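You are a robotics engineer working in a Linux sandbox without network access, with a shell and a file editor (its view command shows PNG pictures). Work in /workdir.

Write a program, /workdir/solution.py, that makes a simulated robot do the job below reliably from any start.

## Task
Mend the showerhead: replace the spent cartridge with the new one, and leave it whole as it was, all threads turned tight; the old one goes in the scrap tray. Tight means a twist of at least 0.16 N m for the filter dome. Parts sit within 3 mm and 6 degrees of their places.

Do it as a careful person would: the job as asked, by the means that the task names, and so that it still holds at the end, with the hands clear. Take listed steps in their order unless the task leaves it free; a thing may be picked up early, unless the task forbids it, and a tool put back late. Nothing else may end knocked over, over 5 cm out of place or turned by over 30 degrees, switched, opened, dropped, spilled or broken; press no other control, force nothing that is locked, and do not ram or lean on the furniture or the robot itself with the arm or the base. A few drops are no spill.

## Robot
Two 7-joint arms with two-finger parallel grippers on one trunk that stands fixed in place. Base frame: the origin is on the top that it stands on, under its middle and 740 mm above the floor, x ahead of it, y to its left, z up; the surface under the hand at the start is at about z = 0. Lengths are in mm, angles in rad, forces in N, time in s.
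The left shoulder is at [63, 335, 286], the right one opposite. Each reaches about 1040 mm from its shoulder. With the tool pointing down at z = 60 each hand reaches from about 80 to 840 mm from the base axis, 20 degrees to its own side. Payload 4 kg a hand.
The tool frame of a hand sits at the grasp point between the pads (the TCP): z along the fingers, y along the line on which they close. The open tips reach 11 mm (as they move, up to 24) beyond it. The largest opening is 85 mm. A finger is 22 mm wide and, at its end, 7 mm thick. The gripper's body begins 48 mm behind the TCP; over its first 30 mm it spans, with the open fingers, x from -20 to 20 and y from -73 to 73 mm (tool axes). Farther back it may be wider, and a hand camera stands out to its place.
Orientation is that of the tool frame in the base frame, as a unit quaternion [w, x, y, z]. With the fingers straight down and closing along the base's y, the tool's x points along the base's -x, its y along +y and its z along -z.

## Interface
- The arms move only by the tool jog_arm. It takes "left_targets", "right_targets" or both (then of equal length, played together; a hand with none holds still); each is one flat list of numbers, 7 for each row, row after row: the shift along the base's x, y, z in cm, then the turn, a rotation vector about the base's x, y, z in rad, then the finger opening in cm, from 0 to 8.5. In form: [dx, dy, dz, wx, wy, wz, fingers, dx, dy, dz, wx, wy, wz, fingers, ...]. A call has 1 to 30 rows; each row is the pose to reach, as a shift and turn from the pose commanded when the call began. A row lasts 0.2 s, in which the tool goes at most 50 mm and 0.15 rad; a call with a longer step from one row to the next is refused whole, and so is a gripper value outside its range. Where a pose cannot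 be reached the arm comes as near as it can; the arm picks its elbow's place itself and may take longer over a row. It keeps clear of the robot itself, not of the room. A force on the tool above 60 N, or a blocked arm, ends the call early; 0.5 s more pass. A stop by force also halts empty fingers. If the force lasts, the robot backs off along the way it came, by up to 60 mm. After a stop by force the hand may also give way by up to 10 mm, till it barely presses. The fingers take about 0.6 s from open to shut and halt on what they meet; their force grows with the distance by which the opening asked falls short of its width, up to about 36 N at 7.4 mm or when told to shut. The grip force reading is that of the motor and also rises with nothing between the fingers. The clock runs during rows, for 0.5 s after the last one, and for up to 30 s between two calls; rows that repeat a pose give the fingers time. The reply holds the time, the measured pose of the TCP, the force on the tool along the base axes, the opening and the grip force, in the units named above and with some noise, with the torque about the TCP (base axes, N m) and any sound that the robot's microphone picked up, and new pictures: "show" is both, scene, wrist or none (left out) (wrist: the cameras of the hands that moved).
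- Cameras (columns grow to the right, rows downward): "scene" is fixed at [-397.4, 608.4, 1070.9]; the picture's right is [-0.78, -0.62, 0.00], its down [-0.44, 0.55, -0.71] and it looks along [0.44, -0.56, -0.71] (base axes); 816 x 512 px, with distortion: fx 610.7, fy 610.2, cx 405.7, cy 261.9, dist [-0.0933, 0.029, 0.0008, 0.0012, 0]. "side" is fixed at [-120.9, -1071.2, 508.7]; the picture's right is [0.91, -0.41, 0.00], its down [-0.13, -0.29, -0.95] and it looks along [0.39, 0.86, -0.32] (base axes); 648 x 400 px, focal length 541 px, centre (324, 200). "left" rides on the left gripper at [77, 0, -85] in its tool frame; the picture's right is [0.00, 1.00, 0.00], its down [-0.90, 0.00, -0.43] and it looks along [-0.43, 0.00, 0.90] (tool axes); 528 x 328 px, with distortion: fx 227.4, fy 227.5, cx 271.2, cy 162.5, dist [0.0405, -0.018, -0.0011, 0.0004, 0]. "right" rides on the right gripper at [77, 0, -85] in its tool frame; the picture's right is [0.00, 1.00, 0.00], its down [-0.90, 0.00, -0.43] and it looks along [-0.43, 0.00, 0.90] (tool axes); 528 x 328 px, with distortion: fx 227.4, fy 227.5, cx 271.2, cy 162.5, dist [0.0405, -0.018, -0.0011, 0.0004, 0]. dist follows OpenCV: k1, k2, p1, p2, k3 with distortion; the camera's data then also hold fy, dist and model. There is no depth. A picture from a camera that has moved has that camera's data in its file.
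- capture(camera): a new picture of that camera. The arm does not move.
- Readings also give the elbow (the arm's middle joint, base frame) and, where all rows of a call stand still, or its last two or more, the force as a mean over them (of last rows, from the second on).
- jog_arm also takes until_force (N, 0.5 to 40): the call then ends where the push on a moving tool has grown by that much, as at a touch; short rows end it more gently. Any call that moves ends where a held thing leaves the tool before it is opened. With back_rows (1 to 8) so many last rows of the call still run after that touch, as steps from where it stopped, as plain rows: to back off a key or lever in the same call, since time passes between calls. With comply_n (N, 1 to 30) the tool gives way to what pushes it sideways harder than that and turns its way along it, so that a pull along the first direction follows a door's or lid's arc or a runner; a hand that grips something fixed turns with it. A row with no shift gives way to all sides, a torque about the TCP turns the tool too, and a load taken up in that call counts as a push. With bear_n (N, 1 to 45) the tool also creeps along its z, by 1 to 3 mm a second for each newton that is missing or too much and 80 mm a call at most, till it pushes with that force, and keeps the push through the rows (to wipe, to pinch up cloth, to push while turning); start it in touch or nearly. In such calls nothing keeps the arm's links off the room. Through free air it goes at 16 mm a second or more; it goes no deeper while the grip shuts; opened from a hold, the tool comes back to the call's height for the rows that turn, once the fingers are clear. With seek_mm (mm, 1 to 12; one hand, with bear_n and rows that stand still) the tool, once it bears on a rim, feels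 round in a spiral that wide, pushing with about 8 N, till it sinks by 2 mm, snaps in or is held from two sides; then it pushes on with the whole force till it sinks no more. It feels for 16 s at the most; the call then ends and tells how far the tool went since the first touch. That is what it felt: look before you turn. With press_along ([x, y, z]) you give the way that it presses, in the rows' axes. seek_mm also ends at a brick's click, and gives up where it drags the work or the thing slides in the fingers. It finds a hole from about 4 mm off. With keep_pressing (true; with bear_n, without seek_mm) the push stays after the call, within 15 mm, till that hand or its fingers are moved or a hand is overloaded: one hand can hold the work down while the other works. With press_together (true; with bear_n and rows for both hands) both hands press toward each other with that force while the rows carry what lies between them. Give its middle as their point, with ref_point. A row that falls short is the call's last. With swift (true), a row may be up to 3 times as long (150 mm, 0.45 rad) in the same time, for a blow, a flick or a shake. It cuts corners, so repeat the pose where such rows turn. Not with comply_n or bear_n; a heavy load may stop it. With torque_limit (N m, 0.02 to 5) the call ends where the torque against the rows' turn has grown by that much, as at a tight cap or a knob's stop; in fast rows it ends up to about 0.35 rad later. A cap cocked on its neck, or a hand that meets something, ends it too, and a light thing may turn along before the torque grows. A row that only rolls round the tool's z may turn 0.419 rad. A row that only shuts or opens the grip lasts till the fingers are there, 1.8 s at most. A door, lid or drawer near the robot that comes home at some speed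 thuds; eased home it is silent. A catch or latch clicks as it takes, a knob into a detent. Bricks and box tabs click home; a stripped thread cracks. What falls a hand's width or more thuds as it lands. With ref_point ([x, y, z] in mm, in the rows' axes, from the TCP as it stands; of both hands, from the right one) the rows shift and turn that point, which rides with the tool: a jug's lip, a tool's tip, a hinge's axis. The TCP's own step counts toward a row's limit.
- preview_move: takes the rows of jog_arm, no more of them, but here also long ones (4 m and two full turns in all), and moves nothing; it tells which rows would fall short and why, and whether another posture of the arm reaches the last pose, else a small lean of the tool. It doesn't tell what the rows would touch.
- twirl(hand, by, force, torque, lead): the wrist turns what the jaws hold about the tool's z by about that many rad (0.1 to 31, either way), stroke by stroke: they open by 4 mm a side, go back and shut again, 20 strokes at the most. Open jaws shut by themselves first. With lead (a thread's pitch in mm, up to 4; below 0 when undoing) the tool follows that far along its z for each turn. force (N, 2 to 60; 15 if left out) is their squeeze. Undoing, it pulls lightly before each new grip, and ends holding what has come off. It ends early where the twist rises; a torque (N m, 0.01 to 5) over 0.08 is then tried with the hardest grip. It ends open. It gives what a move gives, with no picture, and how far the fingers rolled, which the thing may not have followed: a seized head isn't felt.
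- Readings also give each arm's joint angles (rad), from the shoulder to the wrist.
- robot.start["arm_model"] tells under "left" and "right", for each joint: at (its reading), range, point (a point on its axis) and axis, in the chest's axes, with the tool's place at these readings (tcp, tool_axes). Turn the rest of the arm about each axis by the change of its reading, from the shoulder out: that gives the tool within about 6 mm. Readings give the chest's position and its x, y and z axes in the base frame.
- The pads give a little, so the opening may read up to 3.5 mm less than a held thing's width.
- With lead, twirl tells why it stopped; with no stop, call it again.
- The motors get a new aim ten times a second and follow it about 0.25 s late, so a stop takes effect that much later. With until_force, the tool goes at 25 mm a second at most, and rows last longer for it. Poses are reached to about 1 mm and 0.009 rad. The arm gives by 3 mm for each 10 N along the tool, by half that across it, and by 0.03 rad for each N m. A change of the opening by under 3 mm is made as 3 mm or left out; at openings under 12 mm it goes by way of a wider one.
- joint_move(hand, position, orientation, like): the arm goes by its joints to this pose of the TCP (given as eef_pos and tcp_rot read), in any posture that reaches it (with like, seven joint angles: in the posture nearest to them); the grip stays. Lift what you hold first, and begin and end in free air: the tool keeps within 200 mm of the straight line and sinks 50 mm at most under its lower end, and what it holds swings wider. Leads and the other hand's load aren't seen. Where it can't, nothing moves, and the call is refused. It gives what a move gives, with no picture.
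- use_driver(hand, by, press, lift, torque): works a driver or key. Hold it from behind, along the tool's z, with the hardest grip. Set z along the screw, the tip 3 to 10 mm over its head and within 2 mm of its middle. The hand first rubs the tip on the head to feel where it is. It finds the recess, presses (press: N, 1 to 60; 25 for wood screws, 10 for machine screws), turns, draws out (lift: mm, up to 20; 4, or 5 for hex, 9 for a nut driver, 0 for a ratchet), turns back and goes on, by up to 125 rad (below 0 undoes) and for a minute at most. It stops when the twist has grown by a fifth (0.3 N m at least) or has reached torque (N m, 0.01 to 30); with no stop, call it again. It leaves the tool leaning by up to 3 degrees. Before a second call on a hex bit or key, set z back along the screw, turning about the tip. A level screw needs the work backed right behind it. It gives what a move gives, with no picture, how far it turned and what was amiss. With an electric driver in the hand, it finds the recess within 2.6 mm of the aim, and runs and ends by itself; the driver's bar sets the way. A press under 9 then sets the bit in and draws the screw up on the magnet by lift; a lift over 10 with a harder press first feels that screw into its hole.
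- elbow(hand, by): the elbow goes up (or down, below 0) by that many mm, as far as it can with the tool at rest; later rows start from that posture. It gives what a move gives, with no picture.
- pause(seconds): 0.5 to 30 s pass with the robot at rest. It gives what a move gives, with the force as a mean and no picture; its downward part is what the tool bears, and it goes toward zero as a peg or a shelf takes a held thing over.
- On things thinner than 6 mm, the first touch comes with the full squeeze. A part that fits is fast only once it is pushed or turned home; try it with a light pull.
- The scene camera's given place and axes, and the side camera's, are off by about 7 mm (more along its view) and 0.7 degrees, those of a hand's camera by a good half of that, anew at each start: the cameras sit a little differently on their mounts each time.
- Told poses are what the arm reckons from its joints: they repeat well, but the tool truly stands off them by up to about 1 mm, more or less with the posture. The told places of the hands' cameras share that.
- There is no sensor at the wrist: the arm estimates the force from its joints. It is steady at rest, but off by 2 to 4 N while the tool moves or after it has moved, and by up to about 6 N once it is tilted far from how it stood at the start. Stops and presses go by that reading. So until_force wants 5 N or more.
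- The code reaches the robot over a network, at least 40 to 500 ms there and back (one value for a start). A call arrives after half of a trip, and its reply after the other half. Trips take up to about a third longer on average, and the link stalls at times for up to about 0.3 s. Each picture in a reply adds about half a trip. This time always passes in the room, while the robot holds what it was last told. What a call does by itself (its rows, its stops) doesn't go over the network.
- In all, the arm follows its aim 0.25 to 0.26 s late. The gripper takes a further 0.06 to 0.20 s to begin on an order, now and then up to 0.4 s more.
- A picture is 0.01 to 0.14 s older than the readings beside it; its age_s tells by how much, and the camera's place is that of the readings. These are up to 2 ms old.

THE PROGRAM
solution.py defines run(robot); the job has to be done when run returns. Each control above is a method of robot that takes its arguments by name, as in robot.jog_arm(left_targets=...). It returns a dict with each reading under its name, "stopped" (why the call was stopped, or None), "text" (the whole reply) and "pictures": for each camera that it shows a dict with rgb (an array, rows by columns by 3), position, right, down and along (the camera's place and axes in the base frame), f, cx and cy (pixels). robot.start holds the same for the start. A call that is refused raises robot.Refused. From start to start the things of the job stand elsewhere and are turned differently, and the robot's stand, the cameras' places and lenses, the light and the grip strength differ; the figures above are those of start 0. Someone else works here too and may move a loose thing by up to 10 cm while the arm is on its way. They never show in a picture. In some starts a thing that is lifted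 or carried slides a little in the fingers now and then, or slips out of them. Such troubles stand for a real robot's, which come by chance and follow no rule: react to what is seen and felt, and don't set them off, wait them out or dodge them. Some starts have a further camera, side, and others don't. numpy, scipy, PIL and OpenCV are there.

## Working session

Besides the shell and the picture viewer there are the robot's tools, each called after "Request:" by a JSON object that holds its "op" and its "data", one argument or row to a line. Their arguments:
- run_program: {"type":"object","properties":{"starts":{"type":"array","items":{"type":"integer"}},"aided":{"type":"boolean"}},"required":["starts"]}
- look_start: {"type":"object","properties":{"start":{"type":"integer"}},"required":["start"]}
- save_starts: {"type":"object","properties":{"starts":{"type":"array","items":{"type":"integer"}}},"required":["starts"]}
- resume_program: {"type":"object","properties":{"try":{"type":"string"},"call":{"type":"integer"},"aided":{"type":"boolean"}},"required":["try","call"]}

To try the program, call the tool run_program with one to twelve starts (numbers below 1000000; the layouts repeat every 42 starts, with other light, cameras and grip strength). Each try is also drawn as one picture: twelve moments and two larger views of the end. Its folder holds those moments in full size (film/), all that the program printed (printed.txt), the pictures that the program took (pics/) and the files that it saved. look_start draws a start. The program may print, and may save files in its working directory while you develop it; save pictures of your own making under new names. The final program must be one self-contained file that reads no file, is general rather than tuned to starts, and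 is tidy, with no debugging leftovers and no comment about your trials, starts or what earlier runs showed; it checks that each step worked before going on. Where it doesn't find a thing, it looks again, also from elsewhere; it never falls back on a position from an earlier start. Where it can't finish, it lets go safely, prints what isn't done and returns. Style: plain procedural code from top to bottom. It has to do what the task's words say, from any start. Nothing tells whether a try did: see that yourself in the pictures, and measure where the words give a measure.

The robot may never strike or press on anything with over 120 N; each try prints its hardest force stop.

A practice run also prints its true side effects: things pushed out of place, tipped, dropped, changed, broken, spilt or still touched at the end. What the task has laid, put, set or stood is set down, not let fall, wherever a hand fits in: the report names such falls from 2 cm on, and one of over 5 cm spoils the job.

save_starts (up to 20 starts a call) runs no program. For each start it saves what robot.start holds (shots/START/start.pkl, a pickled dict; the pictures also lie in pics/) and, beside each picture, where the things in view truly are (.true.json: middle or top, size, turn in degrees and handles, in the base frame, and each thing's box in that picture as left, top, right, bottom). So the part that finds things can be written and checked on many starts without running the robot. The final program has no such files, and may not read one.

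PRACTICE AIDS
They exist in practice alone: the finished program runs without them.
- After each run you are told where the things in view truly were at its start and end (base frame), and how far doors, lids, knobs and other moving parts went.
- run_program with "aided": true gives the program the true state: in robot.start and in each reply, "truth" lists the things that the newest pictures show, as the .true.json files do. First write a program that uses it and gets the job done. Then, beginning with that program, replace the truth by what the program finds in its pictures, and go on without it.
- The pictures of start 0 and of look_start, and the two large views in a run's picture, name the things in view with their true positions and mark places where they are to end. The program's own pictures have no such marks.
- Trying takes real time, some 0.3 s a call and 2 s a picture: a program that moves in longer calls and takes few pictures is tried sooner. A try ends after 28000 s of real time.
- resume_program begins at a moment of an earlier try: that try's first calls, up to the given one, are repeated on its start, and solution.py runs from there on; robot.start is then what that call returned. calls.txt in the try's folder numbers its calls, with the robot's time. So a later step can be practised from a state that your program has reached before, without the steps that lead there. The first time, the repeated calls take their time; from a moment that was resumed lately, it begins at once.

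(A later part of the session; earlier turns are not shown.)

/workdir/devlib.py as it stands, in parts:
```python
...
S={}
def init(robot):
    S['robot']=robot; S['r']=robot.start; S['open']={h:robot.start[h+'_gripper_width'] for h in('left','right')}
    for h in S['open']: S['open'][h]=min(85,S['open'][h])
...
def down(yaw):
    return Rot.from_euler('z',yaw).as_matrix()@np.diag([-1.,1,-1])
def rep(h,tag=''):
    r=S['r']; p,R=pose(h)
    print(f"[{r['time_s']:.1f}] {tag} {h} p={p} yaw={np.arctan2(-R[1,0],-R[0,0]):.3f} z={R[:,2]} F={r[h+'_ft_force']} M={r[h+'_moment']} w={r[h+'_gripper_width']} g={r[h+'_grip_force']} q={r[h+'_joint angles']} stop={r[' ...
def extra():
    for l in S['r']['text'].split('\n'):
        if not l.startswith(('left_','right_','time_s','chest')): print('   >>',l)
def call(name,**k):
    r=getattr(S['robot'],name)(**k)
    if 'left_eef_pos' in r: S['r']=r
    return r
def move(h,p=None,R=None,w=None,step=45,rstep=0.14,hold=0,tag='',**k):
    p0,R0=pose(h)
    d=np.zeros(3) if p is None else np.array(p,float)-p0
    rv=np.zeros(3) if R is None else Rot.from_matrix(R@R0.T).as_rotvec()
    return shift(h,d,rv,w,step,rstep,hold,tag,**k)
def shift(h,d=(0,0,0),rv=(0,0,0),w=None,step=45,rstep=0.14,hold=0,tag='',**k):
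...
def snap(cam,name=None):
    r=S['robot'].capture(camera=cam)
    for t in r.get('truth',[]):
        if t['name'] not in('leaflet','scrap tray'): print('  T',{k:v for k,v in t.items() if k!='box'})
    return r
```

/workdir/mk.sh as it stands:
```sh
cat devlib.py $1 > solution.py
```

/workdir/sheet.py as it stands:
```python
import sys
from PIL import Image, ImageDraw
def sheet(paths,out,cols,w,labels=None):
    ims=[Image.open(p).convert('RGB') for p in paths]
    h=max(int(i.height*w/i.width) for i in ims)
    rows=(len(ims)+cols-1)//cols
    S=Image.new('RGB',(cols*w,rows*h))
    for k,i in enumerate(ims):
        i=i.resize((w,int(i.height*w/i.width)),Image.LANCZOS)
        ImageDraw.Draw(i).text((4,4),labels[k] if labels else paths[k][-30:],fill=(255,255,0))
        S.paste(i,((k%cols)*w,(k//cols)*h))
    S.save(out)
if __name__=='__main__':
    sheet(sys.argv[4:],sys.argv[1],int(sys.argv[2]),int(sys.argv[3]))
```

```bash
cd /workdir; ls runs/004_start10 runs/004_start10/pics; grep -v "joints allow" runs/004_start10/printed.txt | grep -v "shower scrap\|new cart" | cut -c1-230; python3 sheet.py v/a.png 3 660 $(ls runs/004_start10/pics/*.png | tail -10)
```

```text
runs/004_start10:
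calls.txt
film
film.png
pics
printed.txt
solution.py

runs/004_start10/pics:
000_left.json
000_left.png
000_right.json
000_right.png
000_scene.json
000_scene.png
000_side.json
000_side.png
003_right.json
003_right.png
006_right.json
006_right.png
008_right.json
008_right.png
010_right.json
010_right.png
011_side.json
011_side.png
015_right.json
015_right.png
017_right.json
017_right.png
018_scene.json
018_scene.png
026_right.json
026_right.png
027_scene.json
027_scene.png
[1.3]  right p=[ 399.6 -233.1  380.4] yaw=-0.000 z=[ 0.01  0.   -1.  ] F=[0.9, -0.1, -0.4] M=[-0.05, 0.16, -0.02] w=85.2 g=0.0 q=[-0.637, 0.223, -1.141, 1.504, 0.206, 1.539, 2.642] stop=None
[3.5]  right p=[202.5  -0.8 299.4] yaw=-0.002 z=[-0.   -0.01 -1.  ] F=[1.3, -0.8, 0.3] M=[0.14, 0.28, -0.03] w=85.2 g=0.1 q=[0.284, 0.319, -1.143, 1.703, 0.297, 1.318, 1.653] stop=None
  T {'name': 'showerhead body', 'centre': [203.0, -1.0, 31.0], 'size': [110.0, 110.0, 62.0], 'yaw': -88.0, 'tilt': 0, 'foot_top_z': [0.0, 62.0]}
  T {'name': 'filter dome', 'centre': [203.0, -1.0, 94.0], 'size': [56.0, 56.0, 83.0], 'yaw': -88.0, 'tilt': 0, 'foot_top_z': [52.0, 135.0]}
[5.3]  right p=[203.6  -1.  200.2] yaw=0.004 z=[-0.  0. -1.] F=[0.5, -0.7, 0.8] M=[0.16, -0.11, 0.05] w=85.2 g=0.1 q=[0.389, 0.44, -1.038, 1.923, 0.44, 1.028, 1.524] stop=None
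  T {'name': 'showerhead body', 'centre': [203.0, -1.0, 31.0], 'size': [110.0, 110.0, 62.0], 'yaw': -88.0, 'tilt': 0, 'foot_top_z': [0.0, 62.0]}
  T {'name': 'filter dome', 'centre': [203.0, -1.0, 94.0], 'size': [56.0, 56.0, 83.0], 'yaw': -88.0, 'tilt': 0, 'foot_top_z': [52.0, 135.0]}
[6.7]  right p=[203.   -1.3 160.1] yaw=-0.004 z=[ 0.  0. -1.] F=[0.8, 0.0, 1.2] M=[-0.04, 0.07, 0.11] w=85.2 g=0.1 q=[0.454, 0.497, -0.969, 1.995, 0.52, 0.915, 1.442] stop=None
  T {'name': 'showerhead body', 'centre': [203.0, -1.0, 31.0], 'size': [110.0, 110.0, 62.0], 'yaw': -88.0, 'tilt': 0, 'foot_top_z': [0.0, 62.0]}
  T {'name': 'filter dome', 'centre': [203.0, -1.0, 94.0], 'size': [56.0, 56.0, 83.0], 'yaw': -88.0, 'tilt': 0, 'foot_top_z': [52.0, 135.0]}
[8.7]  right p=[202.9  -0.9  95.2] yaw=0.006 z=[-0.  0. -1.] F=[1.9, -0.2, 1.6] M=[-0.09, 0.16, 0.18] w=85.2 g=0.1 q=[0.567, 0.611, -0.833, 2.077, 0.674, 0.744, 1.316] stop=None
  T {'name': 'showerhead body', 'centre': [203.0, -1.0, 31.0], 'size': [110.0, 110.0, 62.0], 'yaw': -88.0, 'tilt': 0, 'foot_top_z': [0.0, 62.0]}
  T {'name': 'filter dome', 'centre': [203.0, -1.0, 94.0], 'size': [56.0, 56.0, 83.0], 'yaw': -88.0, 'tilt': 0, 'foot_top_z': [52.0, 135.0]}
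  T {'name': 'showerhead body', 'centre': [203.0, -1.0, 31.0], 'size': [110.0, 110.0, 62.0], 'yaw': -88.0, 'tilt': 0, 'foot_top_z': [0.0, 62.0]}
  T {'name': 'filter dome', 'centre': [203.0, -1.0, 94.0], 'size': [56.0, 56.0, 83.0], 'yaw': -88.0, 'tilt': 0, 'foot_top_z': [52.0, 135.0]}
[10.5]  right p=[203.4  -0.9  95.1] yaw=-0.006 z=[ 0.01 -0.   -1.  ] F=[1.7, -0.5, 1.5] M=[0.02, 0.12, 0.17] w=85.2 g=0.0 q=[0.578, 0.611, -0.824, 2.075, 0.675, 0.747, 1.3] stop=None
[12.4] grip right p=[203.2  -1.7  95.1] yaw=-0.006 z=[ 0.01 -0.01 -1.  ] F=[1.8, -2.9, 1.5] M=[-0.03, 0.14, 0.16] w=56.0 g=23.3 q=[0.578, 0.609, -0.826, 2.077, 0.675, 0.747, 1.302] stop=None
  T {'name': 'showerhead body', 'centre': [203.0, -2.0, 31.0], 'size': [110.0, 110.0, 62.0], 'yaw': -88.0, 'tilt': 0, 'foot_top_z': [0.0, 62.0]}
  T {'name': 'filter dome', 'centre': [203.0, -2.0, 94.0], 'size': [56.0, 56.0, 83.0], 'yaw': -88.0, 'tilt': 0, 'foot_top_z': [52.0, 135.0]}
[15.0] turn right p=[203.4  -0.6  94.9] yaw=0.489 z=[ 0.01 -0.   -1.  ] F=[0.7, -1.2, 0.2] M=[0.06, 0.11, -0.14] w=56.0 g=23.7 q=[0.504, 0.668, -0.953, 2.075, 0.785, 0.806, 1.686] stop=None
  T {'name': 'showerhead body', 'centre': [203.0, -1.0, 31.0], 'size': [110.0, 110.0, 62.0], 'yaw': -65.0, 'tilt': 0, 'foot_top_z': [0.0, 62.0]}
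  T {'name': 'filter dome', 'centre': [203.0, -1.0, 94.0], 'size': [56.0, 56.0, 83.0], 'yaw': -60.0, 'tilt': 0, 'foot_top_z': [52.0, 135.0]}
  T {'name': 'showerhead body', 'centre': [203.0, -1.0, 31.0], 'size': [110.0, 110.0, 62.0], 'yaw': -65.0, 'tilt': 0, 'foot_top_z': [0.0, 62.0]}
  T {'name': 'filter dome', 'centre': [203.0, -1.0, 94.0], 'size': [56.0, 56.0, 83.0], 'yaw': -60.0, 'tilt': 0, 'foot_top_z': [52.0, 135.0]}
[17.7] open right p=[203.4  -0.6  94.9] yaw=0.499 z=[ 0.01 -0.   -1.  ] F=[0.5, -0.6, 0.1] M=[0.05, 0.1, 0.01] w=65.3 g=0.1 q=[0.504, 0.67, -0.955, 2.075, 0.787, 0.808, 1.695] stop=None
[19.3] back right p=[203.4  -0.4  94.8] yaw=-0.006 z=[ 0. -0. -1.] F=[0.4, -0.8, 0.1] M=[-0.05, 0.09, 0.09] w=65.3 g=0.0 q=[0.574, 0.611, -0.827, 2.075, 0.675, 0.744, 1.302] stop=None
[21.3] grip right p=[203.6  -1.1  95. ] yaw=-0.006 z=[ 0. -0. -1.] F=[0.3, -3.1, 0.4] M=[-0.07, 0.08, 0.08] w=56.0 g=24.2 q=[0.572, 0.611, -0.827, 2.077, 0.675, 0.745, 1.304] stop=None
[23.2] bear right p=[203.9  -1.   88. ] yaw=-0.006 z=[ 0. -0. -1.] F=[-0.3, -5.4, 15.6] M=[-0.21, 0.06, 0.14] w=56.0 g=24.0 q=[0.585, 0.623, -0.81, 2.084, 0.695, 0.726, 1.286] stop=None
[26.4] turn right p=[203.7  -0.4  86.9] yaw=0.493 z=[ 0.01 -0.   -1.  ] F=[0.4, -5.3, 21.1] M=[-0.16, 0.11, -0.01] w=56.0 g=23.7 q=[0.517, 0.682, -0.934, 2.084, 0.808, 0.787, 1.674] stop=None
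  T {'name': 'showerhead body', 'centre': [203.0, -1.0, 31.0], 'size': [110.0, 110.0, 62.0], 'yaw': -65.0, 'tilt': 0, 'foot_top_z': [0.0, 62.0]}
  T {'name': 'filter dome', 'centre': [203.0, -1.0, 94.0], 'size': [56.0, 56.0, 83.0], 'yaw': -32.0, 'tilt': 0, 'foot_top_z': [52.0, 135.0]}
  T {'name': 'showerhead body', 'centre': [203.0, -1.0, 31.0], 'size': [110.0, 110.0, 62.0], 'yaw': -65.0, 'tilt': 0, 'foot_top_z': [0.0, 62.0]}
  T {'name': 'filter dome', 'centre': [203.0, -1.0, 94.0], 'size': [56.0, 56.0, 83.0], 'yaw': -32.0, 'tilt': 0, 'foot_top_z': [52.0, 135.0]}
[29.9] open right p=[203.7  -0.3  87.1] yaw=0.493 z=[ 0.01 -0.   -1.  ] F=[-0.2, -0.1, 0.8] M=[-0.05, -0.05, 0.01] w=65.3 g=0.1 q=[0.517, 0.682, -0.935, 2.082, 0.806, 0.789, 1.676] stop=None
```

View /workdir/v/a.png

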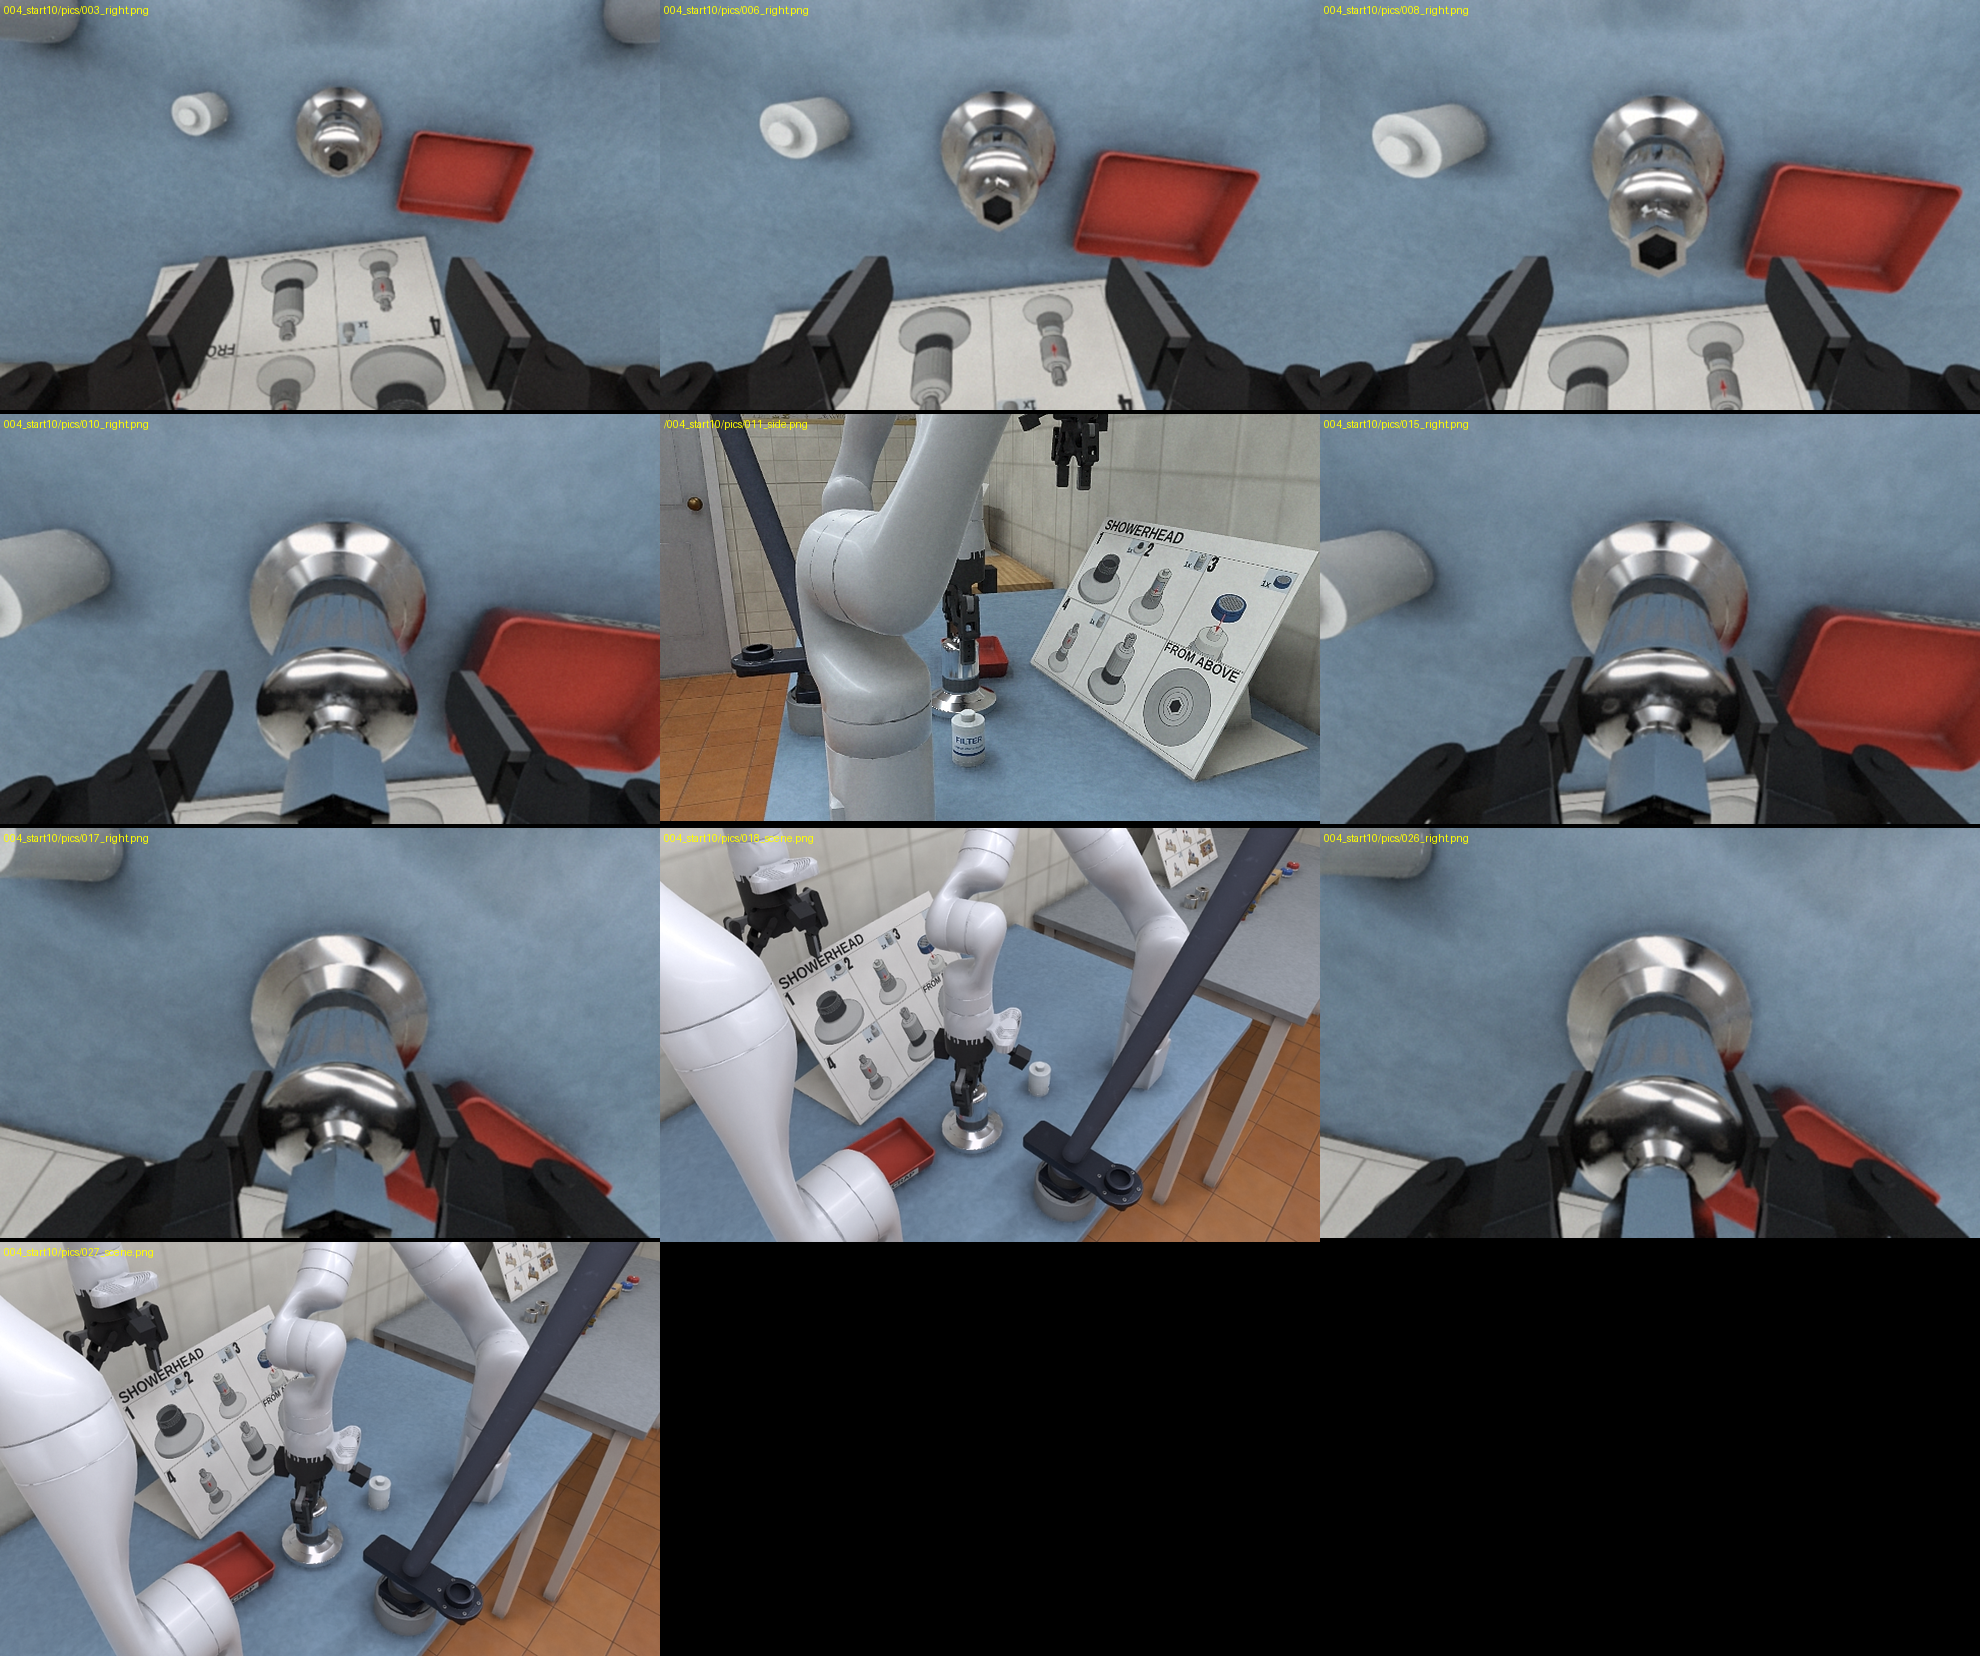

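```bash
cd /workdir; python3 - <<'E'
s=open('devlib.py').read()
s=s.replace("""if not l.startswith(('left_','right_','time_s','chest')): print""","""if not l.startswith(('left_','right_','time_s','chest')) and 'joints allow' not in l: print""")
s=s.replace(""" z={R[:,2]} F=""",""" F=""").replace(""" q={r[h+'_joint angles']} stop={r['stopped']}")""",""" {r['stopped'] or ''}")""")
s=s.replace("""    for t in r.get('truth',[]):
        if t['name'] not in('leaflet','scrap tray'): print('  T',{k:v for k,v in t.items() if k!='box'})
""","""    o=' | '.join(f"{t['name']} {t['centre']} y{t['yaw']} t{t.get('tilt')}"+('' if t['name'] in S.setdefault('seen',set()) else f" size{t['size']}"+str(S['seen'].add(t['name']) or '')) for t in r.get('truth',[]) if t['name'] not in('leaflet','scrap tray','shower scrap'))
    if o!=S.get('last'): print('  T',o)
    S['last']=o
""")
open('devlib.py','w').write(s)
E
cat > e1.py <<'E'
def run(robot):
    init(robot)
    h='right'
    B=np.array([203,-1,0.])
    move(h,[400,-233,380])
    move(h,B+[0,0,200],down(0))
    move(h,B+[0,0,95],down(0),step=20)
    move(h,B+[0,0,95],down(0))
    shift(h,w=0,hold=3,tag='grip'); snap(h)
    shift(h,hold=5,bear_n=15,tag='bear')
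    for i in range(4):
        shift(h,rv=[0,0,0.1],rstep=0.03,hold=2,tag='turn',bear_n=15)
    snap(h)
    shift(h,w=65,hold=3,tag='open'); snap(h)
    move(h,B+[0,0,95],down(0))
    for i in range(6):
        r=call('twirl',hand=h,by=-3.0,force=15,lead=-2); rep(h,'twirl'); extra(); snap(h)
        if r[h+'_gripper_width']<58: break
    S['open'][h]=0
    shift(h,[0,0,20],step=5,tag='lift'); snap(h); snap('side')
    shift(h,[0,0,50],step=10,tag='lift'); snap(h); snap('side')
E
sh mk.sh e1.py
```

```text
(no output)
```

Request:
{"op": "run_program", "data": {
  "starts": [10],
  "aided": true
}}

```text
start 10: the program ran to its end; ended at 194 s after 33 calls; force stops 0; side effects: shower dome is still touched; picture: runs/005_start10/film.png
truly, at the start (base frame, mm): showerhead body middle [203.0, -1.0, 31.0], turned -88.0 degrees; new cartridge middle [177.0, -162.0, 33.0], turned -9.0 degrees; filter dome middle [203.0, -1.0, 94.0], turned -88.0 degrees; shower scrap top [261.0, 158.0, 4.0], turned -98.0 degrees; leaflet middle [486.0, -64.0, 133.0], turned -82.0 degrees; scrap tray middle [261.0, 158.0, 15.0], turned -98.0 degrees
truly, at the end (base frame, mm): showerhead body middle [207.0, -1.0, 31.0], turned -50.0 degrees; new cartridge middle [177.0, -162.0, 33.0], turned -9.0 degrees; strainer cap middle [207.0, -1.0, 91.0], turned -49.0 degrees; filter dome middle [207.0, -1.0, 165.0], turned -123.0 degrees; spent cartridge middle [207.0, -1.0, 61.0], turned -50.0 degrees; shower scrap top [261.0, 158.0, 4.0], turned -98.0 degrees; scrap tray middle [261.0, 158.0, 15.0], turned -98.0 degrees; leaflet middle [486.0, -64.0, 133.0], turned -82.0 degrees
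1] yaw=1.827 F=[0.0, 0.5, 0.8] M=[-0.12, 0.08, -0.03] w=68.8 g=0.1 
   >> fingers rolled: -3.002
   >> strokes: 2
  T showerhead body [202.0, -3.0, 31.0] y-79.0 t0 | new cartridge [177.0, -162.0, 33.0] y-9.0 t0 | filter dome [202.0, -3.0, 96.0] y-91.0 t0
[97.4] twirl right p=[202.4  -2.5  92.6] yaw=1.690 F=[1.8, -0.1, -0.1] M=[-0.05, 0.32, 0.18] w=68.8 g=0.0 
   >> fingers rolled: -3.002
   >> strokes: 3
  T showerhead body [203.0, -3.0, 31.0] y-78.0 t0 | new cartridge [177.0, -162.0, 33.0] y-9.0 t0 | filter dome [203.0, -3.0, 97.0] y81.0 t0
[127.0] twirl right p=[205.8  -2.3  94.5] yaw=1.555 F=[1.1, -0.4, -0.3] M=[-0.03, 0.17, 0.0] w=68.8 g=0.1 
   >> fingers rolled: -3.002
   >> strokes: 3
  T showerhead body [206.0, -2.0, 31.0] y-72.0 t0 | new cartridge [177.0, -162.0, 33.0] y-9.0 t0 | filter dome [206.0, -2.0, 98.0] y-106.0 t0
[157.6] twirl right p=[207.   -2.4  95.9] yaw=1.415 F=[0.7, 1.0, 0.0] M=[-0.11, 0.05, -0.02] w=68.8 g=0.1 
   >> fingers rolled: -3.002
   >> strokes: 3
  T showerhead body [207.0, -2.0, 31.0] y-70.0 t0 | new cartridge [177.0, -162.0, 33.0] y-9.0 t0 | filter dome [207.0, -2.0, 98.0] y66.0 t0
[187.6] twirl right p=[207.3  -1.3  97.3] yaw=1.273 F=[0.5, -0.9, -0.1] M=[0.21, 0.16, 0.01] w=68.8 g=0.0 
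   >> fingers rolled: -3.002
   >> strokes: 3
  T showerhead body [207.0, -1.0, 31.0] y-50.0 t0 | new cartridge [177.0, -162.0, 33.0] y-9.0 t0 | filter dome [207.0, -1.0, 99.0] y-123.0 t0
[190.1] lift right p=[207.3  -1.3 117.4] yaw=1.273 F=[0.9, 0.2, -2.3] M=[-0.03, 0.17, -0.12] w=55.2 g=23.9 
  T showerhead body [207.0, -1.0, 31.0] y-50.0 t0 | new cartridge [177.0, -162.0, 33.0] y-9.0 t0 | filter dome [207.0, -1.0, 114.0] y-123.0 t0
  T showerhead body [207.0, -1.0, 31.0] y-50.0 t0 | new cartridge [177.0, -162.0, 33.0] y-9.0 t0 | filter dome [207.0, -1.0, 114.0] y-123.0 t0 | spent cartridge [207.0, -1.0, 61.0] y-50.0 t0 size[41.0, 41.0, 66.0]
[192.7] lift right p=[207.1  -1.7 167.7] yaw=1.273 F=[-0.3, -0.2, -1.2] M=[-0.08, -0.09, 0.1] w=55.2 g=23.6 
  T showerhead body [207.0, -1.0, 31.0] y-50.0 t0 | new cartridge [177.0, -162.0, 33.0] y-9.0 t0 | strainer cap [207.0, -1.0, 91.0] y-49.0 t0 size[41.0, 41.0, 14.0] | filter dome [207.0, -1.0, 165.0] y-123.0 t0 | spent cartridge [207.0, -1.0, 61.0] y-50.0 t0
  T showerhead body [207.0, -1.0, 31.0] y-50.0 t0 | new cartridge [177.0, -162.0, 33.0] y-9.0 t0 | strainer cap [207.0, -1.0, 91.0] y-49.0 t0 | filter dome [207.0, -1.0, 165.0] y-123.0 t0 | spent cartridge [207.0, -1.0, 61.0] y-50.0 t0
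```

```bash
cd /workdir; head -28 runs/005_start10/printed.txt | cut -c1-200; cat runs/005_start10/calls.txt | cut -c1-100 | tail -8; python3 -c "
from PIL import Image
import glob
f=sorted(glob.glob('runs/005_start10/pics/*.png'))[-4:]
print(f)
S=Image.new('RGB',(1600,700))
S.paste(Image.open(f[-2]).resize((1056,656),Image.LANCZOS),(0,0))
S.paste(Image.open(f[-1]).crop((250,150,380,330)).resize((520,720),Image.LANCZOS),(1060,0))
S.save('v/a.png')"
```

```text
[1.3]  right p=[ 400.  -233.2  379.9] yaw=-0.000 F=[1.1, 0.1, -0.3] M=[-0.05, 0.18, 0.0] w=85.2 g=0.0 
[4.4]  right p=[203.4  -1.3 200.2] yaw=-0.002 F=[0.7, -0.3, 0.0] M=[-0.05, 0.04, 0.07] w=85.2 g=0.1 
[7.2]  right p=[203.   -0.   95.1] yaw=-0.002 F=[0.6, -0.9, -0.1] M=[0.14, 0.02, 0.16] w=85.2 g=0.0 
[8.2]  right p=[202.8  -1.5  95.1] yaw=0.008 F=[0.5, 0.0, 0.3] M=[0.01, 0.05, 0.16] w=85.2 g=0.2 
[10.2] grip right p=[202.7  -1.9  95.2] yaw=0.008 F=[1.1, 0.6, 0.3] M=[-0.2, 0.04, 0.1] w=56.0 g=23.6 
  T showerhead body [203.0, -2.0, 31.0] y-88.0 t0 size[110.0, 110.0, 62.0] | new cartridge [177.0, -162.0, 33.0] y-9.0 t0 size[41.0, 41.0, 66.0] | filter dome [203.0, -2.0, 94.0] y-88.0 t0 size[56.0, 
[12.6] bear right p=[203.   -1.8  93. ] yaw=0.006 F=[-0.2, -2.4, 14.7] M=[-0.17, 0.14, 0.11] w=56.0 g=24.2 
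[14.5] turn right p=[203.3  -1.9  90.8] yaw=0.098 F=[0.2, -2.8, 13.6] M=[0.05, 0.16, 0.05] w=56.0 g=24.2 
[16.5] turn right p=[203.5  -1.7  87.4] yaw=0.200 F=[1.7, -4.1, 13.3] M=[0.02, 0.08, 0.13] w=55.6 g=23.2 
[18.4] turn right p=[203.4  -1.5  87. ] yaw=0.289 F=[-0.1, -3.7, 16.5] M=[-0.11, 0.18, -0.2] w=55.6 g=23.3 
[20.4] turn right p=[203.4  -1.4  87. ] yaw=0.397 F=[-0.6, -3.8, 14.7] M=[-0.02, 0.11, -0.07] w=55.6 g=22.1 
  T showerhead body [203.0, -2.0, 31.0] y-87.0 t0 | new cartridge [177.0, -162.0, 33.0] y-9.0 t0 | filter dome [203.0, -2.0, 94.0] y-75.0 t0
[23.3] open right p=[203.4  -1.4  87.1] yaw=0.397 F=[0.5, -1.4, 1.5] M=[0.06, 0.05, 0.14] w=64.7 g=0.0 
[25.1]  right p=[202.6  -1.4  89.6] yaw=0.008 F=[1.2, -0.5, -0.3] M=[0.03, 0.23, -0.02] w=64.7 g=0.1 
[47.6] twirl right p=[202.3  -1.   90.2] yaw=0.917 F=[-0.5, -0.2, -0.2] M=[-0.05, 0.03, 0.0] w=68.0 g=0.1 
   >> fingers rolled: -3.002
   >> strokes: 3
  T showerhead body [202.0, -1.0, 31.0] y-81.0 t0 | new cartridge [177.0, -162.0, 33.0] y-9.0 t0 | filter dome [202.0, -1.0, 95.0] y97.0 t0
[67.8] twirl right p=[202.6  -2.3  92.1] yaw=1.827 F=[0.0, 0.5, 0.8] M=[-0.12, 0.08, -0.03] w=68.8 g=0.1 
   >> fingers rolled: -3.002
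   >> strokes: 2
  T showerhead body [202.0, -3.0, 31.0] y-79.0 t0 | new cartridge [177.0, -162.0, 33.0] y-9.0 t0 | filter dome [202.0, -3.0, 96.0] y-91.0 t0
[97.4] twirl right p=[202.4  -2.5  92.6] yaw=1.690 F=[1.8, -0.1, -0.1] M=[-0.05, 0.32, 0.18] w=68.8 g=0.0 
   >> fingers rolled: -3.002
   >> strokes: 3
  T showerhead body [203.0, -3.0, 31.0] y-78.0 t0 | new cartridge [177.0, -162.0, 33.0] y-9.0 t0 | filter dome [203.0, -3.0, 97.0] y81.0 t0
[127.0] twirl right p=[205.8  -2.3  94.5] yaw=1.555 F=[1.1, -0.4, -0.3] M=[-0.03, 0.17, 0.0] w=68.8 g=0.1 
   >> fingers rolled: -3.002
26 187.6 s twirl
27 187.9 s capture
28 190.1 s jog_arm
29 190.4 s capture
30 190.8 s capture
31 192.7 s jog_arm
32 193.0 s capture
33 193.4 s capture
['runs/005_start10/pics/039_right.png', 'runs/005_start10/pics/040_side.png', 'runs/005_start10/pics/042_right.png', 'runs/005_start10/pics/043_side.png']
```

View /workdir/v/a.png

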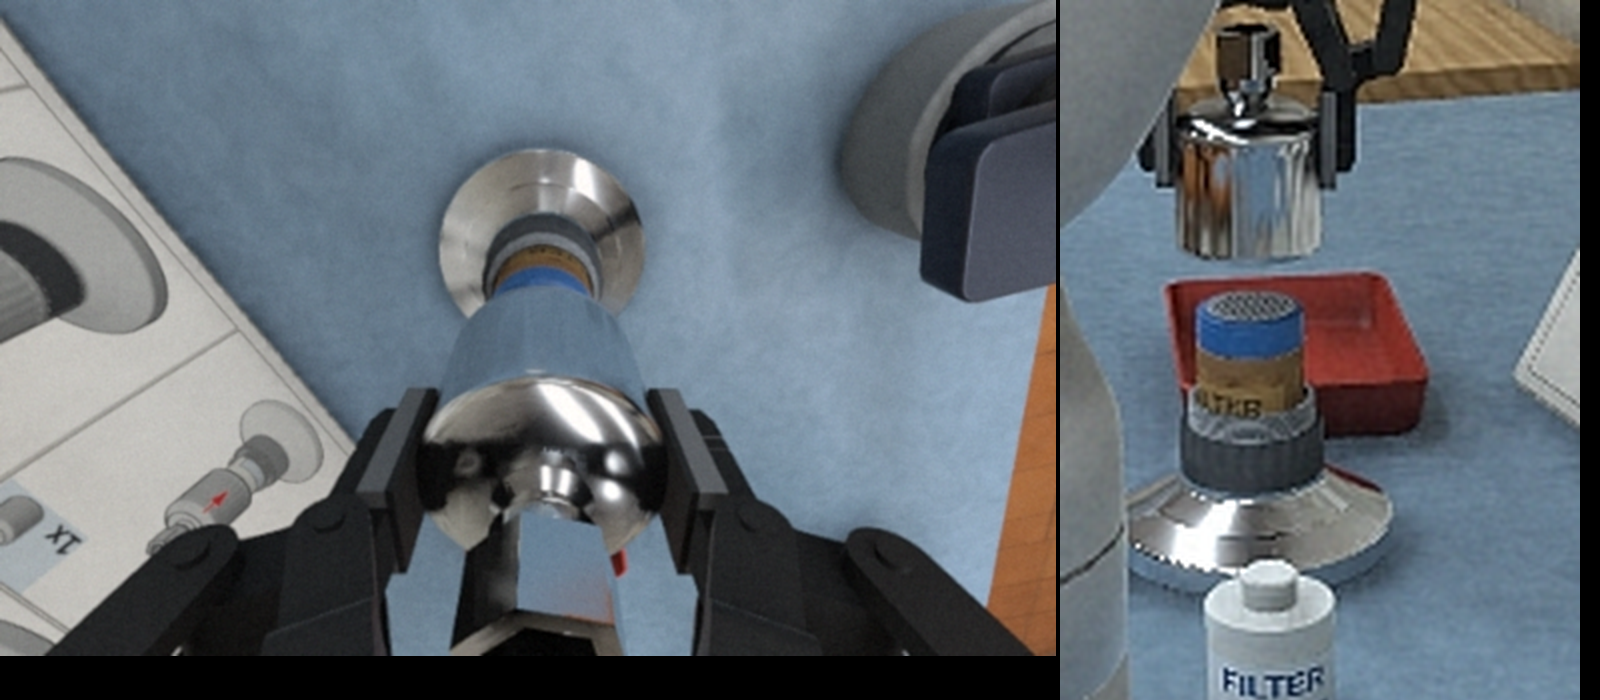

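```bash
cd /workdir; cat > e1.py <<'E'
def run(robot):
    init(robot)
    h='right'
    S['open'][h]=0
    B=np.array([207,-1,0.])
    D=np.array([290,-130,0.])
    move(h,D+[0,0,168],down(0),step=30)
    move(h,D+[0,0,55],down(0),step=30)
    shift(h,[0,0,-20],step=2,until_force=6,tag='setdown'); snap(h)
    shift(h,w=85,hold=2)
    move(h,D+[0,0,170]); snap(h)
    move(h,B+[0,0,170],w=70); snap(h)
    move(h,B+[0,0,109],down(0),w=55,step=15); snap(h)
    shift(h,w=0,hold=3,tag='grip'); snap(h); snap('side')
    for i in range(4):
        shift(h,[0,0,3],step=1,hold=2,tag='lift'); snap('side')
    shift(h,[0,0,20],step=5,hold=2,tag='lift'); snap(h); snap('side')
    C=np.array([290,-40,0.])
    move(h,C+[0,0,140],step=20)
    move(h,C+[0,0,35],step=20)
    shift(h,[0,0,-20],step=1,until_force=6,tag='setdown'); snap(h)
    shift(h,w=60,hold=2)
    move(h,C+[0,0,150]); snap(h)
    move(h,B+[0,0,150]); snap(h)
    move(h,B+[0,0,88],down(0),w=55,step=15); snap(h)
    shift(h,w=0,hold=3,tag='grip'); snap(h); snap('side')
    for i in range(4):
        shift(h,[0,0,3],step=1,hold=2,tag='lift'); snap('side')
    shift(h,[0,0,40],step=5,hold=2,tag='lift'); snap(h); snap('side')
E
sh mk.sh e1.py
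```

```text
(no output)
```

Request:
{"op": "resume_program", "data": {
  "try": "005_start10",
  "call": 31,
  "aided": true
}}

```text
start 10: the program ran to its end; ended at 251 s after 50 calls; force stops 0; side effects: shower spent is still touched; picture: runs/006_start10/film.png
truly, at the start (base frame, mm): showerhead body middle [203.0, -1.0, 31.0], turned -88.0 degrees; new cartridge middle [177.0, -162.0, 33.0], turned -9.0 degrees; filter dome middle [203.0, -1.0, 94.0], turned -88.0 degrees; shower scrap top [261.0, 158.0, 4.0], turned -98.0 degrees; leaflet middle [486.0, -64.0, 133.0], turned -82.0 degrees; scrap tray middle [261.0, 158.0, 15.0], turned -98.0 degrees
truly, at the end (base frame, mm): showerhead body middle [207.0, -1.0, 31.0], turned -50.0 degrees; new cartridge middle [177.0, -162.0, 33.0], turned -9.0 degrees; strainer cap middle [290.0, -39.0, 7.0], turned -50.0 degrees; filter dome middle [290.0, -130.0, 42.0], turned 165.0 degrees; spent cartridge middle [207.0, -1.0, 113.0], turned -50.0 degrees; shower scrap top [261.0, 158.0, 4.0], turned -98.0 degrees; scrap tray middle [261.0, 158.0, 15.0], turned -98.0 degrees; leaflet middle [486.0, -64.0, 133.0], turned -82.0 degrees
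ar along as the tool got
  T showerhead body [207.0, -1.0, 31.0] y-50.0 t0 | new cartridge [177.0, -162.0, 33.0] y-9.0 t0 | strainer cap [290.0, -39.0, 7.0] y-50.0 t0 | filter dome [290.0, -130.0, 42.0] y165.0 t0 | spent cartridge [207.0, -1.0, 61.0] y-50.0 t0
[230.4]  right p=[290.  -39.4  25.7] yaw=-0.004 F=[-0.2, -0.3, 1.7] M=[0.1, 0.05, 0.03] w=60.8 g=0.0 
[231.8]  right p=[288.9 -40.2 149.9] yaw=-0.004 F=[0.8, 0.9, -0.8] M=[-0.12, 0.05, 0.0] w=60.8 g=0.1 
[233.5]  right p=[207.2  -0.9 149.4] yaw=-0.004 F=[1.1, 0.7, -0.6] M=[-0.13, 0.13, -0.06] w=60.8 g=0.0 
[235.6]  right p=[206.7  -1.1  88.6] yaw=0.006 F=[1.2, -0.1, 1.3] M=[-0.07, 0.19, 0.11] w=55.6 g=0.1 
[238.0] grip right p=[206.8  -1.1  89.1] yaw=0.006 F=[1.2, -0.3, 1.3] M=[-0.03, 0.19, 0.12] w=40.8 g=24.0 
[240.6] lift right p=[207.4  -1.   90.6] yaw=0.006 F=[0.5, -1.0, -2.9] M=[-0.14, 0.26, 0.05] w=40.8 g=23.4 
  T showerhead body [207.0, -1.0, 31.0] y-50.0 t0 | new cartridge [177.0, -162.0, 33.0] y-9.0 t0 | strainer cap [290.0, -39.0, 7.0] y-50.0 t0 | filter dome [290.0, -130.0, 42.0] y165.0 t0 | spent cartridge [208.0, -1.0, 63.0] y-50.0 t0
[242.7] lift right p=[207.6  -0.9  93.6] yaw=0.004 F=[0.7, -0.3, -3.2] M=[-0.07, 0.17, 0.0] w=40.8 g=23.2 
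  T showerhead body [208.0, -1.0, 31.0] y-50.0 t0 | new cartridge [177.0, -162.0, 33.0] y-9.0 t0 | strainer cap [290.0, -39.0, 7.0] y-50.0 t0 | filter dome [290.0, -130.0, 42.0] y165.0 t0 | spent cartridge [208.0, -1.0, 66.0] y-50.0 t0
[244.9] lift right p=[207.4  -0.5  96.9] yaw=0.006 F=[0.6, 0.0, -3.7] M=[-0.12, 0.14, -0.02] w=40.8 g=23.6 
  T showerhead body [208.0, -1.0, 31.0] y-50.0 t0 | new cartridge [177.0, -162.0, 33.0] y-9.0 t0 | strainer cap [290.0, -39.0, 7.0] y-50.0 t0 | filter dome [290.0, -130.0, 42.0] y165.0 t0 | spent cartridge [208.0, -1.0, 69.0] y-50.0 t0
[247.0] lift right p=[207.4  -0.9 100. ] yaw=0.006 F=[0.9, -0.3, -3.3] M=[-0.07, 0.14, -0.02] w=40.8 g=23.6 
  T showerhead body [208.0, -1.0, 31.0] y-50.0 t0 | new cartridge [177.0, -162.0, 33.0] y-9.0 t0 | strainer cap [290.0, -39.0, 7.0] y-50.0 t0 | filter dome [290.0, -130.0, 42.0] y165.0 t0 | spent cartridge [208.0, -1.0, 72.0] y-50.0 t0
[250.2] lift right p=[207.2  -1.  141.2] yaw=0.006 F=[1.0, -0.2, -1.3] M=[-0.01, -0.02, 0.08] w=40.8 g=24.3 
  T showerhead body [207.0, -1.0, 31.0] y-50.0 t0 | new cartridge [177.0, -162.0, 33.0] y-9.0 t0 | strainer cap [290.0, -39.0, 7.0] y-50.0 t0 | filter dome [290.0, -130.0, 42.0] y165.0 t0 | spent cartridge [207.0, -1.0, 113.0] y-50.0 t0
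```

```bash
cd /workdir; head -36 runs/006_start10/printed.txt | sed 's/showerhead body/B/; s/new cartridge[^|]*|//' | cut -c1-200; python3 sheet.py v/a.png 3 600 $(ls runs/006_start10/pics/*right.png | tail -12)
```

```text
[195.4]  right p=[ 290.5 -129.7  168. ] yaw=-0.000 F=[0.1, 1.1, -0.2] M=[-0.27, 0.04, 0.09] w=55.2 g=23.3 
[197.0]  right p=[ 288.7 -130.1   54.1] yaw=0.004 F=[1.9, 0.4, -0.1] M=[-0.02, 0.35, 0.07] w=55.2 g=23.9 
[199.1] setdown right p=[ 289.4 -129.9   45. ] yaw=0.002 F=[1.2, -0.7, 2.1] M=[0.0, 0.3, 0.1] w=55.2 g=23.6 stopped in row 6 (right hand): the force on the tool changed by as much as was asked; the co
   >> stopped in row 6 (right hand): the force on the tool changed by as much as was asked; the commanded pose now lies on the row's line, as far along as the tool got
  T B [207.0, -1.0, 31.0] y-50.0 t0 size[110.0, 110.0, 62.0] |  filter dome [290.0, -130.0, 42.0] y165.0 t1 size[56.0, 56.0, 83.0]
[201.2]  right p=[ 289.4 -129.9   44.9] yaw=0.004 F=[1.4, -0.6, 1.8] M=[0.02, 0.33, 0.11] w=84.8 g=0.0 
[202.7]  right p=[ 289.7 -129.8  169.6] yaw=0.004 F=[1.5, -0.4, -0.9] M=[-0.1, 0.26, -0.04] w=84.8 g=0.0 
  T B [207.0, -1.0, 31.0] y-50.0 t0 |  strainer cap [207.0, -1.0, 91.0] y-49.0 t0 size[41.0, 41.0, 14.0] | filter dome [290.0, -130.0, 42.0] y165.0 t0 | spent cartridge [207.0, -1.0, 61.0] y-50.0 t0 s
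[204.6]  right p=[207.2  -0.5 169.5] yaw=0.002 F=[0.4, -1.9, 0.9] M=[0.29, 0.01, 0.05] w=69.9 g=0.1 
  T B [207.0, -1.0, 31.0] y-50.0 t0 |  strainer cap [207.0, -1.0, 91.0] y-49.0 t0 | filter dome [290.0, -130.0, 42.0] y165.0 t0 | spent cartridge [207.0, -1.0, 61.0] y-50.0 t0
[206.8]  right p=[206.8  -2.1 109. ] yaw=0.002 F=[0.7, 0.5, 1.9] M=[-0.16, 0.08, 0.04] w=54.9 g=0.0 
[209.2] grip right p=[206.9  -1.8 109.7] yaw=0.002 F=[0.6, 0.5, 2.0] M=[-0.13, 0.03, 0.03] w=40.8 g=24.0 
  T B [207.0, -1.0, 31.0] y-50.0 t0 |  strainer cap [208.0, -2.0, 91.0] y-49.0 t0 | filter dome [290.0, -130.0, 42.0] y165.0 t0 | spent cartridge [207.0, -1.0, 61.0] y-50.0 t0
[211.7] lift right p=[206.8  -1.6 112.8] yaw=0.002 F=[0.4, 0.8, 0.5] M=[-0.22, 0.0, -0.03] w=40.8 g=23.0 
  T B [207.0, -1.0, 31.0] y-50.0 t0 |  strainer cap [207.0, -1.0, 94.0] y-49.0 t0 | filter dome [290.0, -130.0, 42.0] y165.0 t0 | spent cartridge [207.0, -1.0, 61.0] y-50.0 t0
[213.8] lift right p=[207.1  -1.4 115.6] yaw=0.002 F=[0.3, 0.0, -0.5] M=[-0.03, -0.02, 0.0] w=40.8 g=23.2 
  T B [207.0, -1.0, 31.0] y-50.0 t0 |  strainer cap [207.0, -1.0, 97.0] y-49.0 t0 | filter dome [290.0, -130.0, 42.0] y165.0 t0 | spent cartridge [207.0, -1.0, 61.0] y-50.0 t0
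[216.1] lift right p=[207.1  -1.4 118.8] yaw=0.002 F=[0.1, 0.4, -0.9] M=[-0.1, -0.07, -0.01] w=40.8 g=24.0 
  T B [207.0, -1.0, 31.0] y-50.0 t0 |  strainer cap [208.0, -1.0, 100.0] y-49.0 t0 | filter dome [290.0, -130.0, 42.0] y165.0 t0 | spent cartridge [207.0, -1.0, 61.0] y-50.0 t0
[218.2] lift right p=[207.1  -1.8 122.2] yaw=0.002 F=[0.2, 0.4, -1.5] M=[-0.11, 0.02, 0.0] w=40.8 g=24.0 
  T B [207.0, -1.0, 31.0] y-50.0 t0 |  strainer cap [207.0, -2.0, 103.0] y-49.0 t0 | filter dome [290.0, -130.0, 42.0] y165.0 t0 | spent cartridge [207.0, -1.0, 61.0] y-50.0 t0
[220.7] lift right p=[207.4  -1.2 141.4] yaw=0.002 F=[-0.2, -0.7, -1.1] M=[0.02, 0.09, 0.01] w=40.8 g=23.3 
  T B [207.0, -1.0, 31.0] y-50.0 t0 |  strainer cap [208.0, -1.0, 123.0] y-49.0 t0 | filter dome [290.0, -130.0, 42.0] y165.0 t0 | spent cartridge [207.0, -1.0, 61.0] y-50.0 t0
  T B [207.0, -1.0, 31.0] y-50.0 t0 |  strainer cap [208.0, -1.0, 124.0] y-49.0 t0 | filter dome [290.0, -130.0, 42.0] y165.0 t0 | spent cartridge [207.0, -1.0, 61.0] y-50.0 t0
[223.2]  right p=[290.1 -40.8 140.1] yaw=-0.004 F=[-0.7, 0.5, 0.7] M=[-0.18, -0.19, 0.16] w=40.8 g=23.6 
[225.2]  right p=[289.1 -39.1  35.1] yaw=-0.004 F=[0.7, -0.6, 1.3] M=[0.12, 0.11, -0.11] w=40.8 g=23.1 
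[228.3] setdown right p=[290.  -39.3  25.8] yaw=-0.004 F=[-0.3, -0.3, 1.9] M=[0.09, 0.03, 0.02] w=40.8 g=23.4 stopped in row 12 (right hand): the force on the tool changed by as much as was asked; the
   >> stopped in row 12 (right hand): the force on the tool changed by as much as was asked; the commanded pose now lies on the row's line, as far along as the tool got
  T B [207.0, -1.0, 31.0] y-50.0 t0 |  strainer cap [290.0, -39.0, 7.0] y-50.0 t0 | filter dome [290.0, -130.0, 42.0] y165.0 t0 | spent cartridge [207.0, -1.0, 61.0] y-50.0 t0
[230.4]  right p=[290.  -39.4  25.7] yaw=-0.004 F=[-0.2, -0.3, 1.7] M=[0.1, 0.05, 0.03] w=60.8 g=0.0 
[231.8]  right p=[288.9 -40.2 149.9] yaw=-0.004 F=[0.8, 0.9, -0.8] M=[-0.12, 0.05, 0.0] w=60.8 g=0.1 
[233.5]  right p=[207.2  -0.9 149.4] yaw=-0.004 F=[1.1, 0.7, -0.6] M=[-0.13, 0.13, -0.06] w=60.8 g=0.0 
[235.6]  right p=[206.7  -1.1  88.6] yaw=0.006 F=[1.2, -0.1, 1.3] M=[-0.07, 0.19, 0.11] w=55.6 g=0.1 
[238.0] grip right p=[206.8  -1.1  89.1] yaw=0.006 F=[1.2, -0.3, 1.3] M=[-0.03, 0.19, 0.12] w=40.8 g=24.0 
[240.6] lift right p=[207.4  -1.   90.6] yaw=0.006 F=[0.5, -1.0, -2.9] M=[-0.14, 0.26, 0.05] w=40.8 g=23.4 
  T B [207.0, -1.0, 31.0] y-50.0 t0 |  strainer cap [290.0, -39.0, 7.0] y-50.0 t0 | filter dome [290.0, -130.0, 42.0] y165.0 t0 | spent cartridge [208.0, -1.0, 63.0] y-50.0 t0
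```

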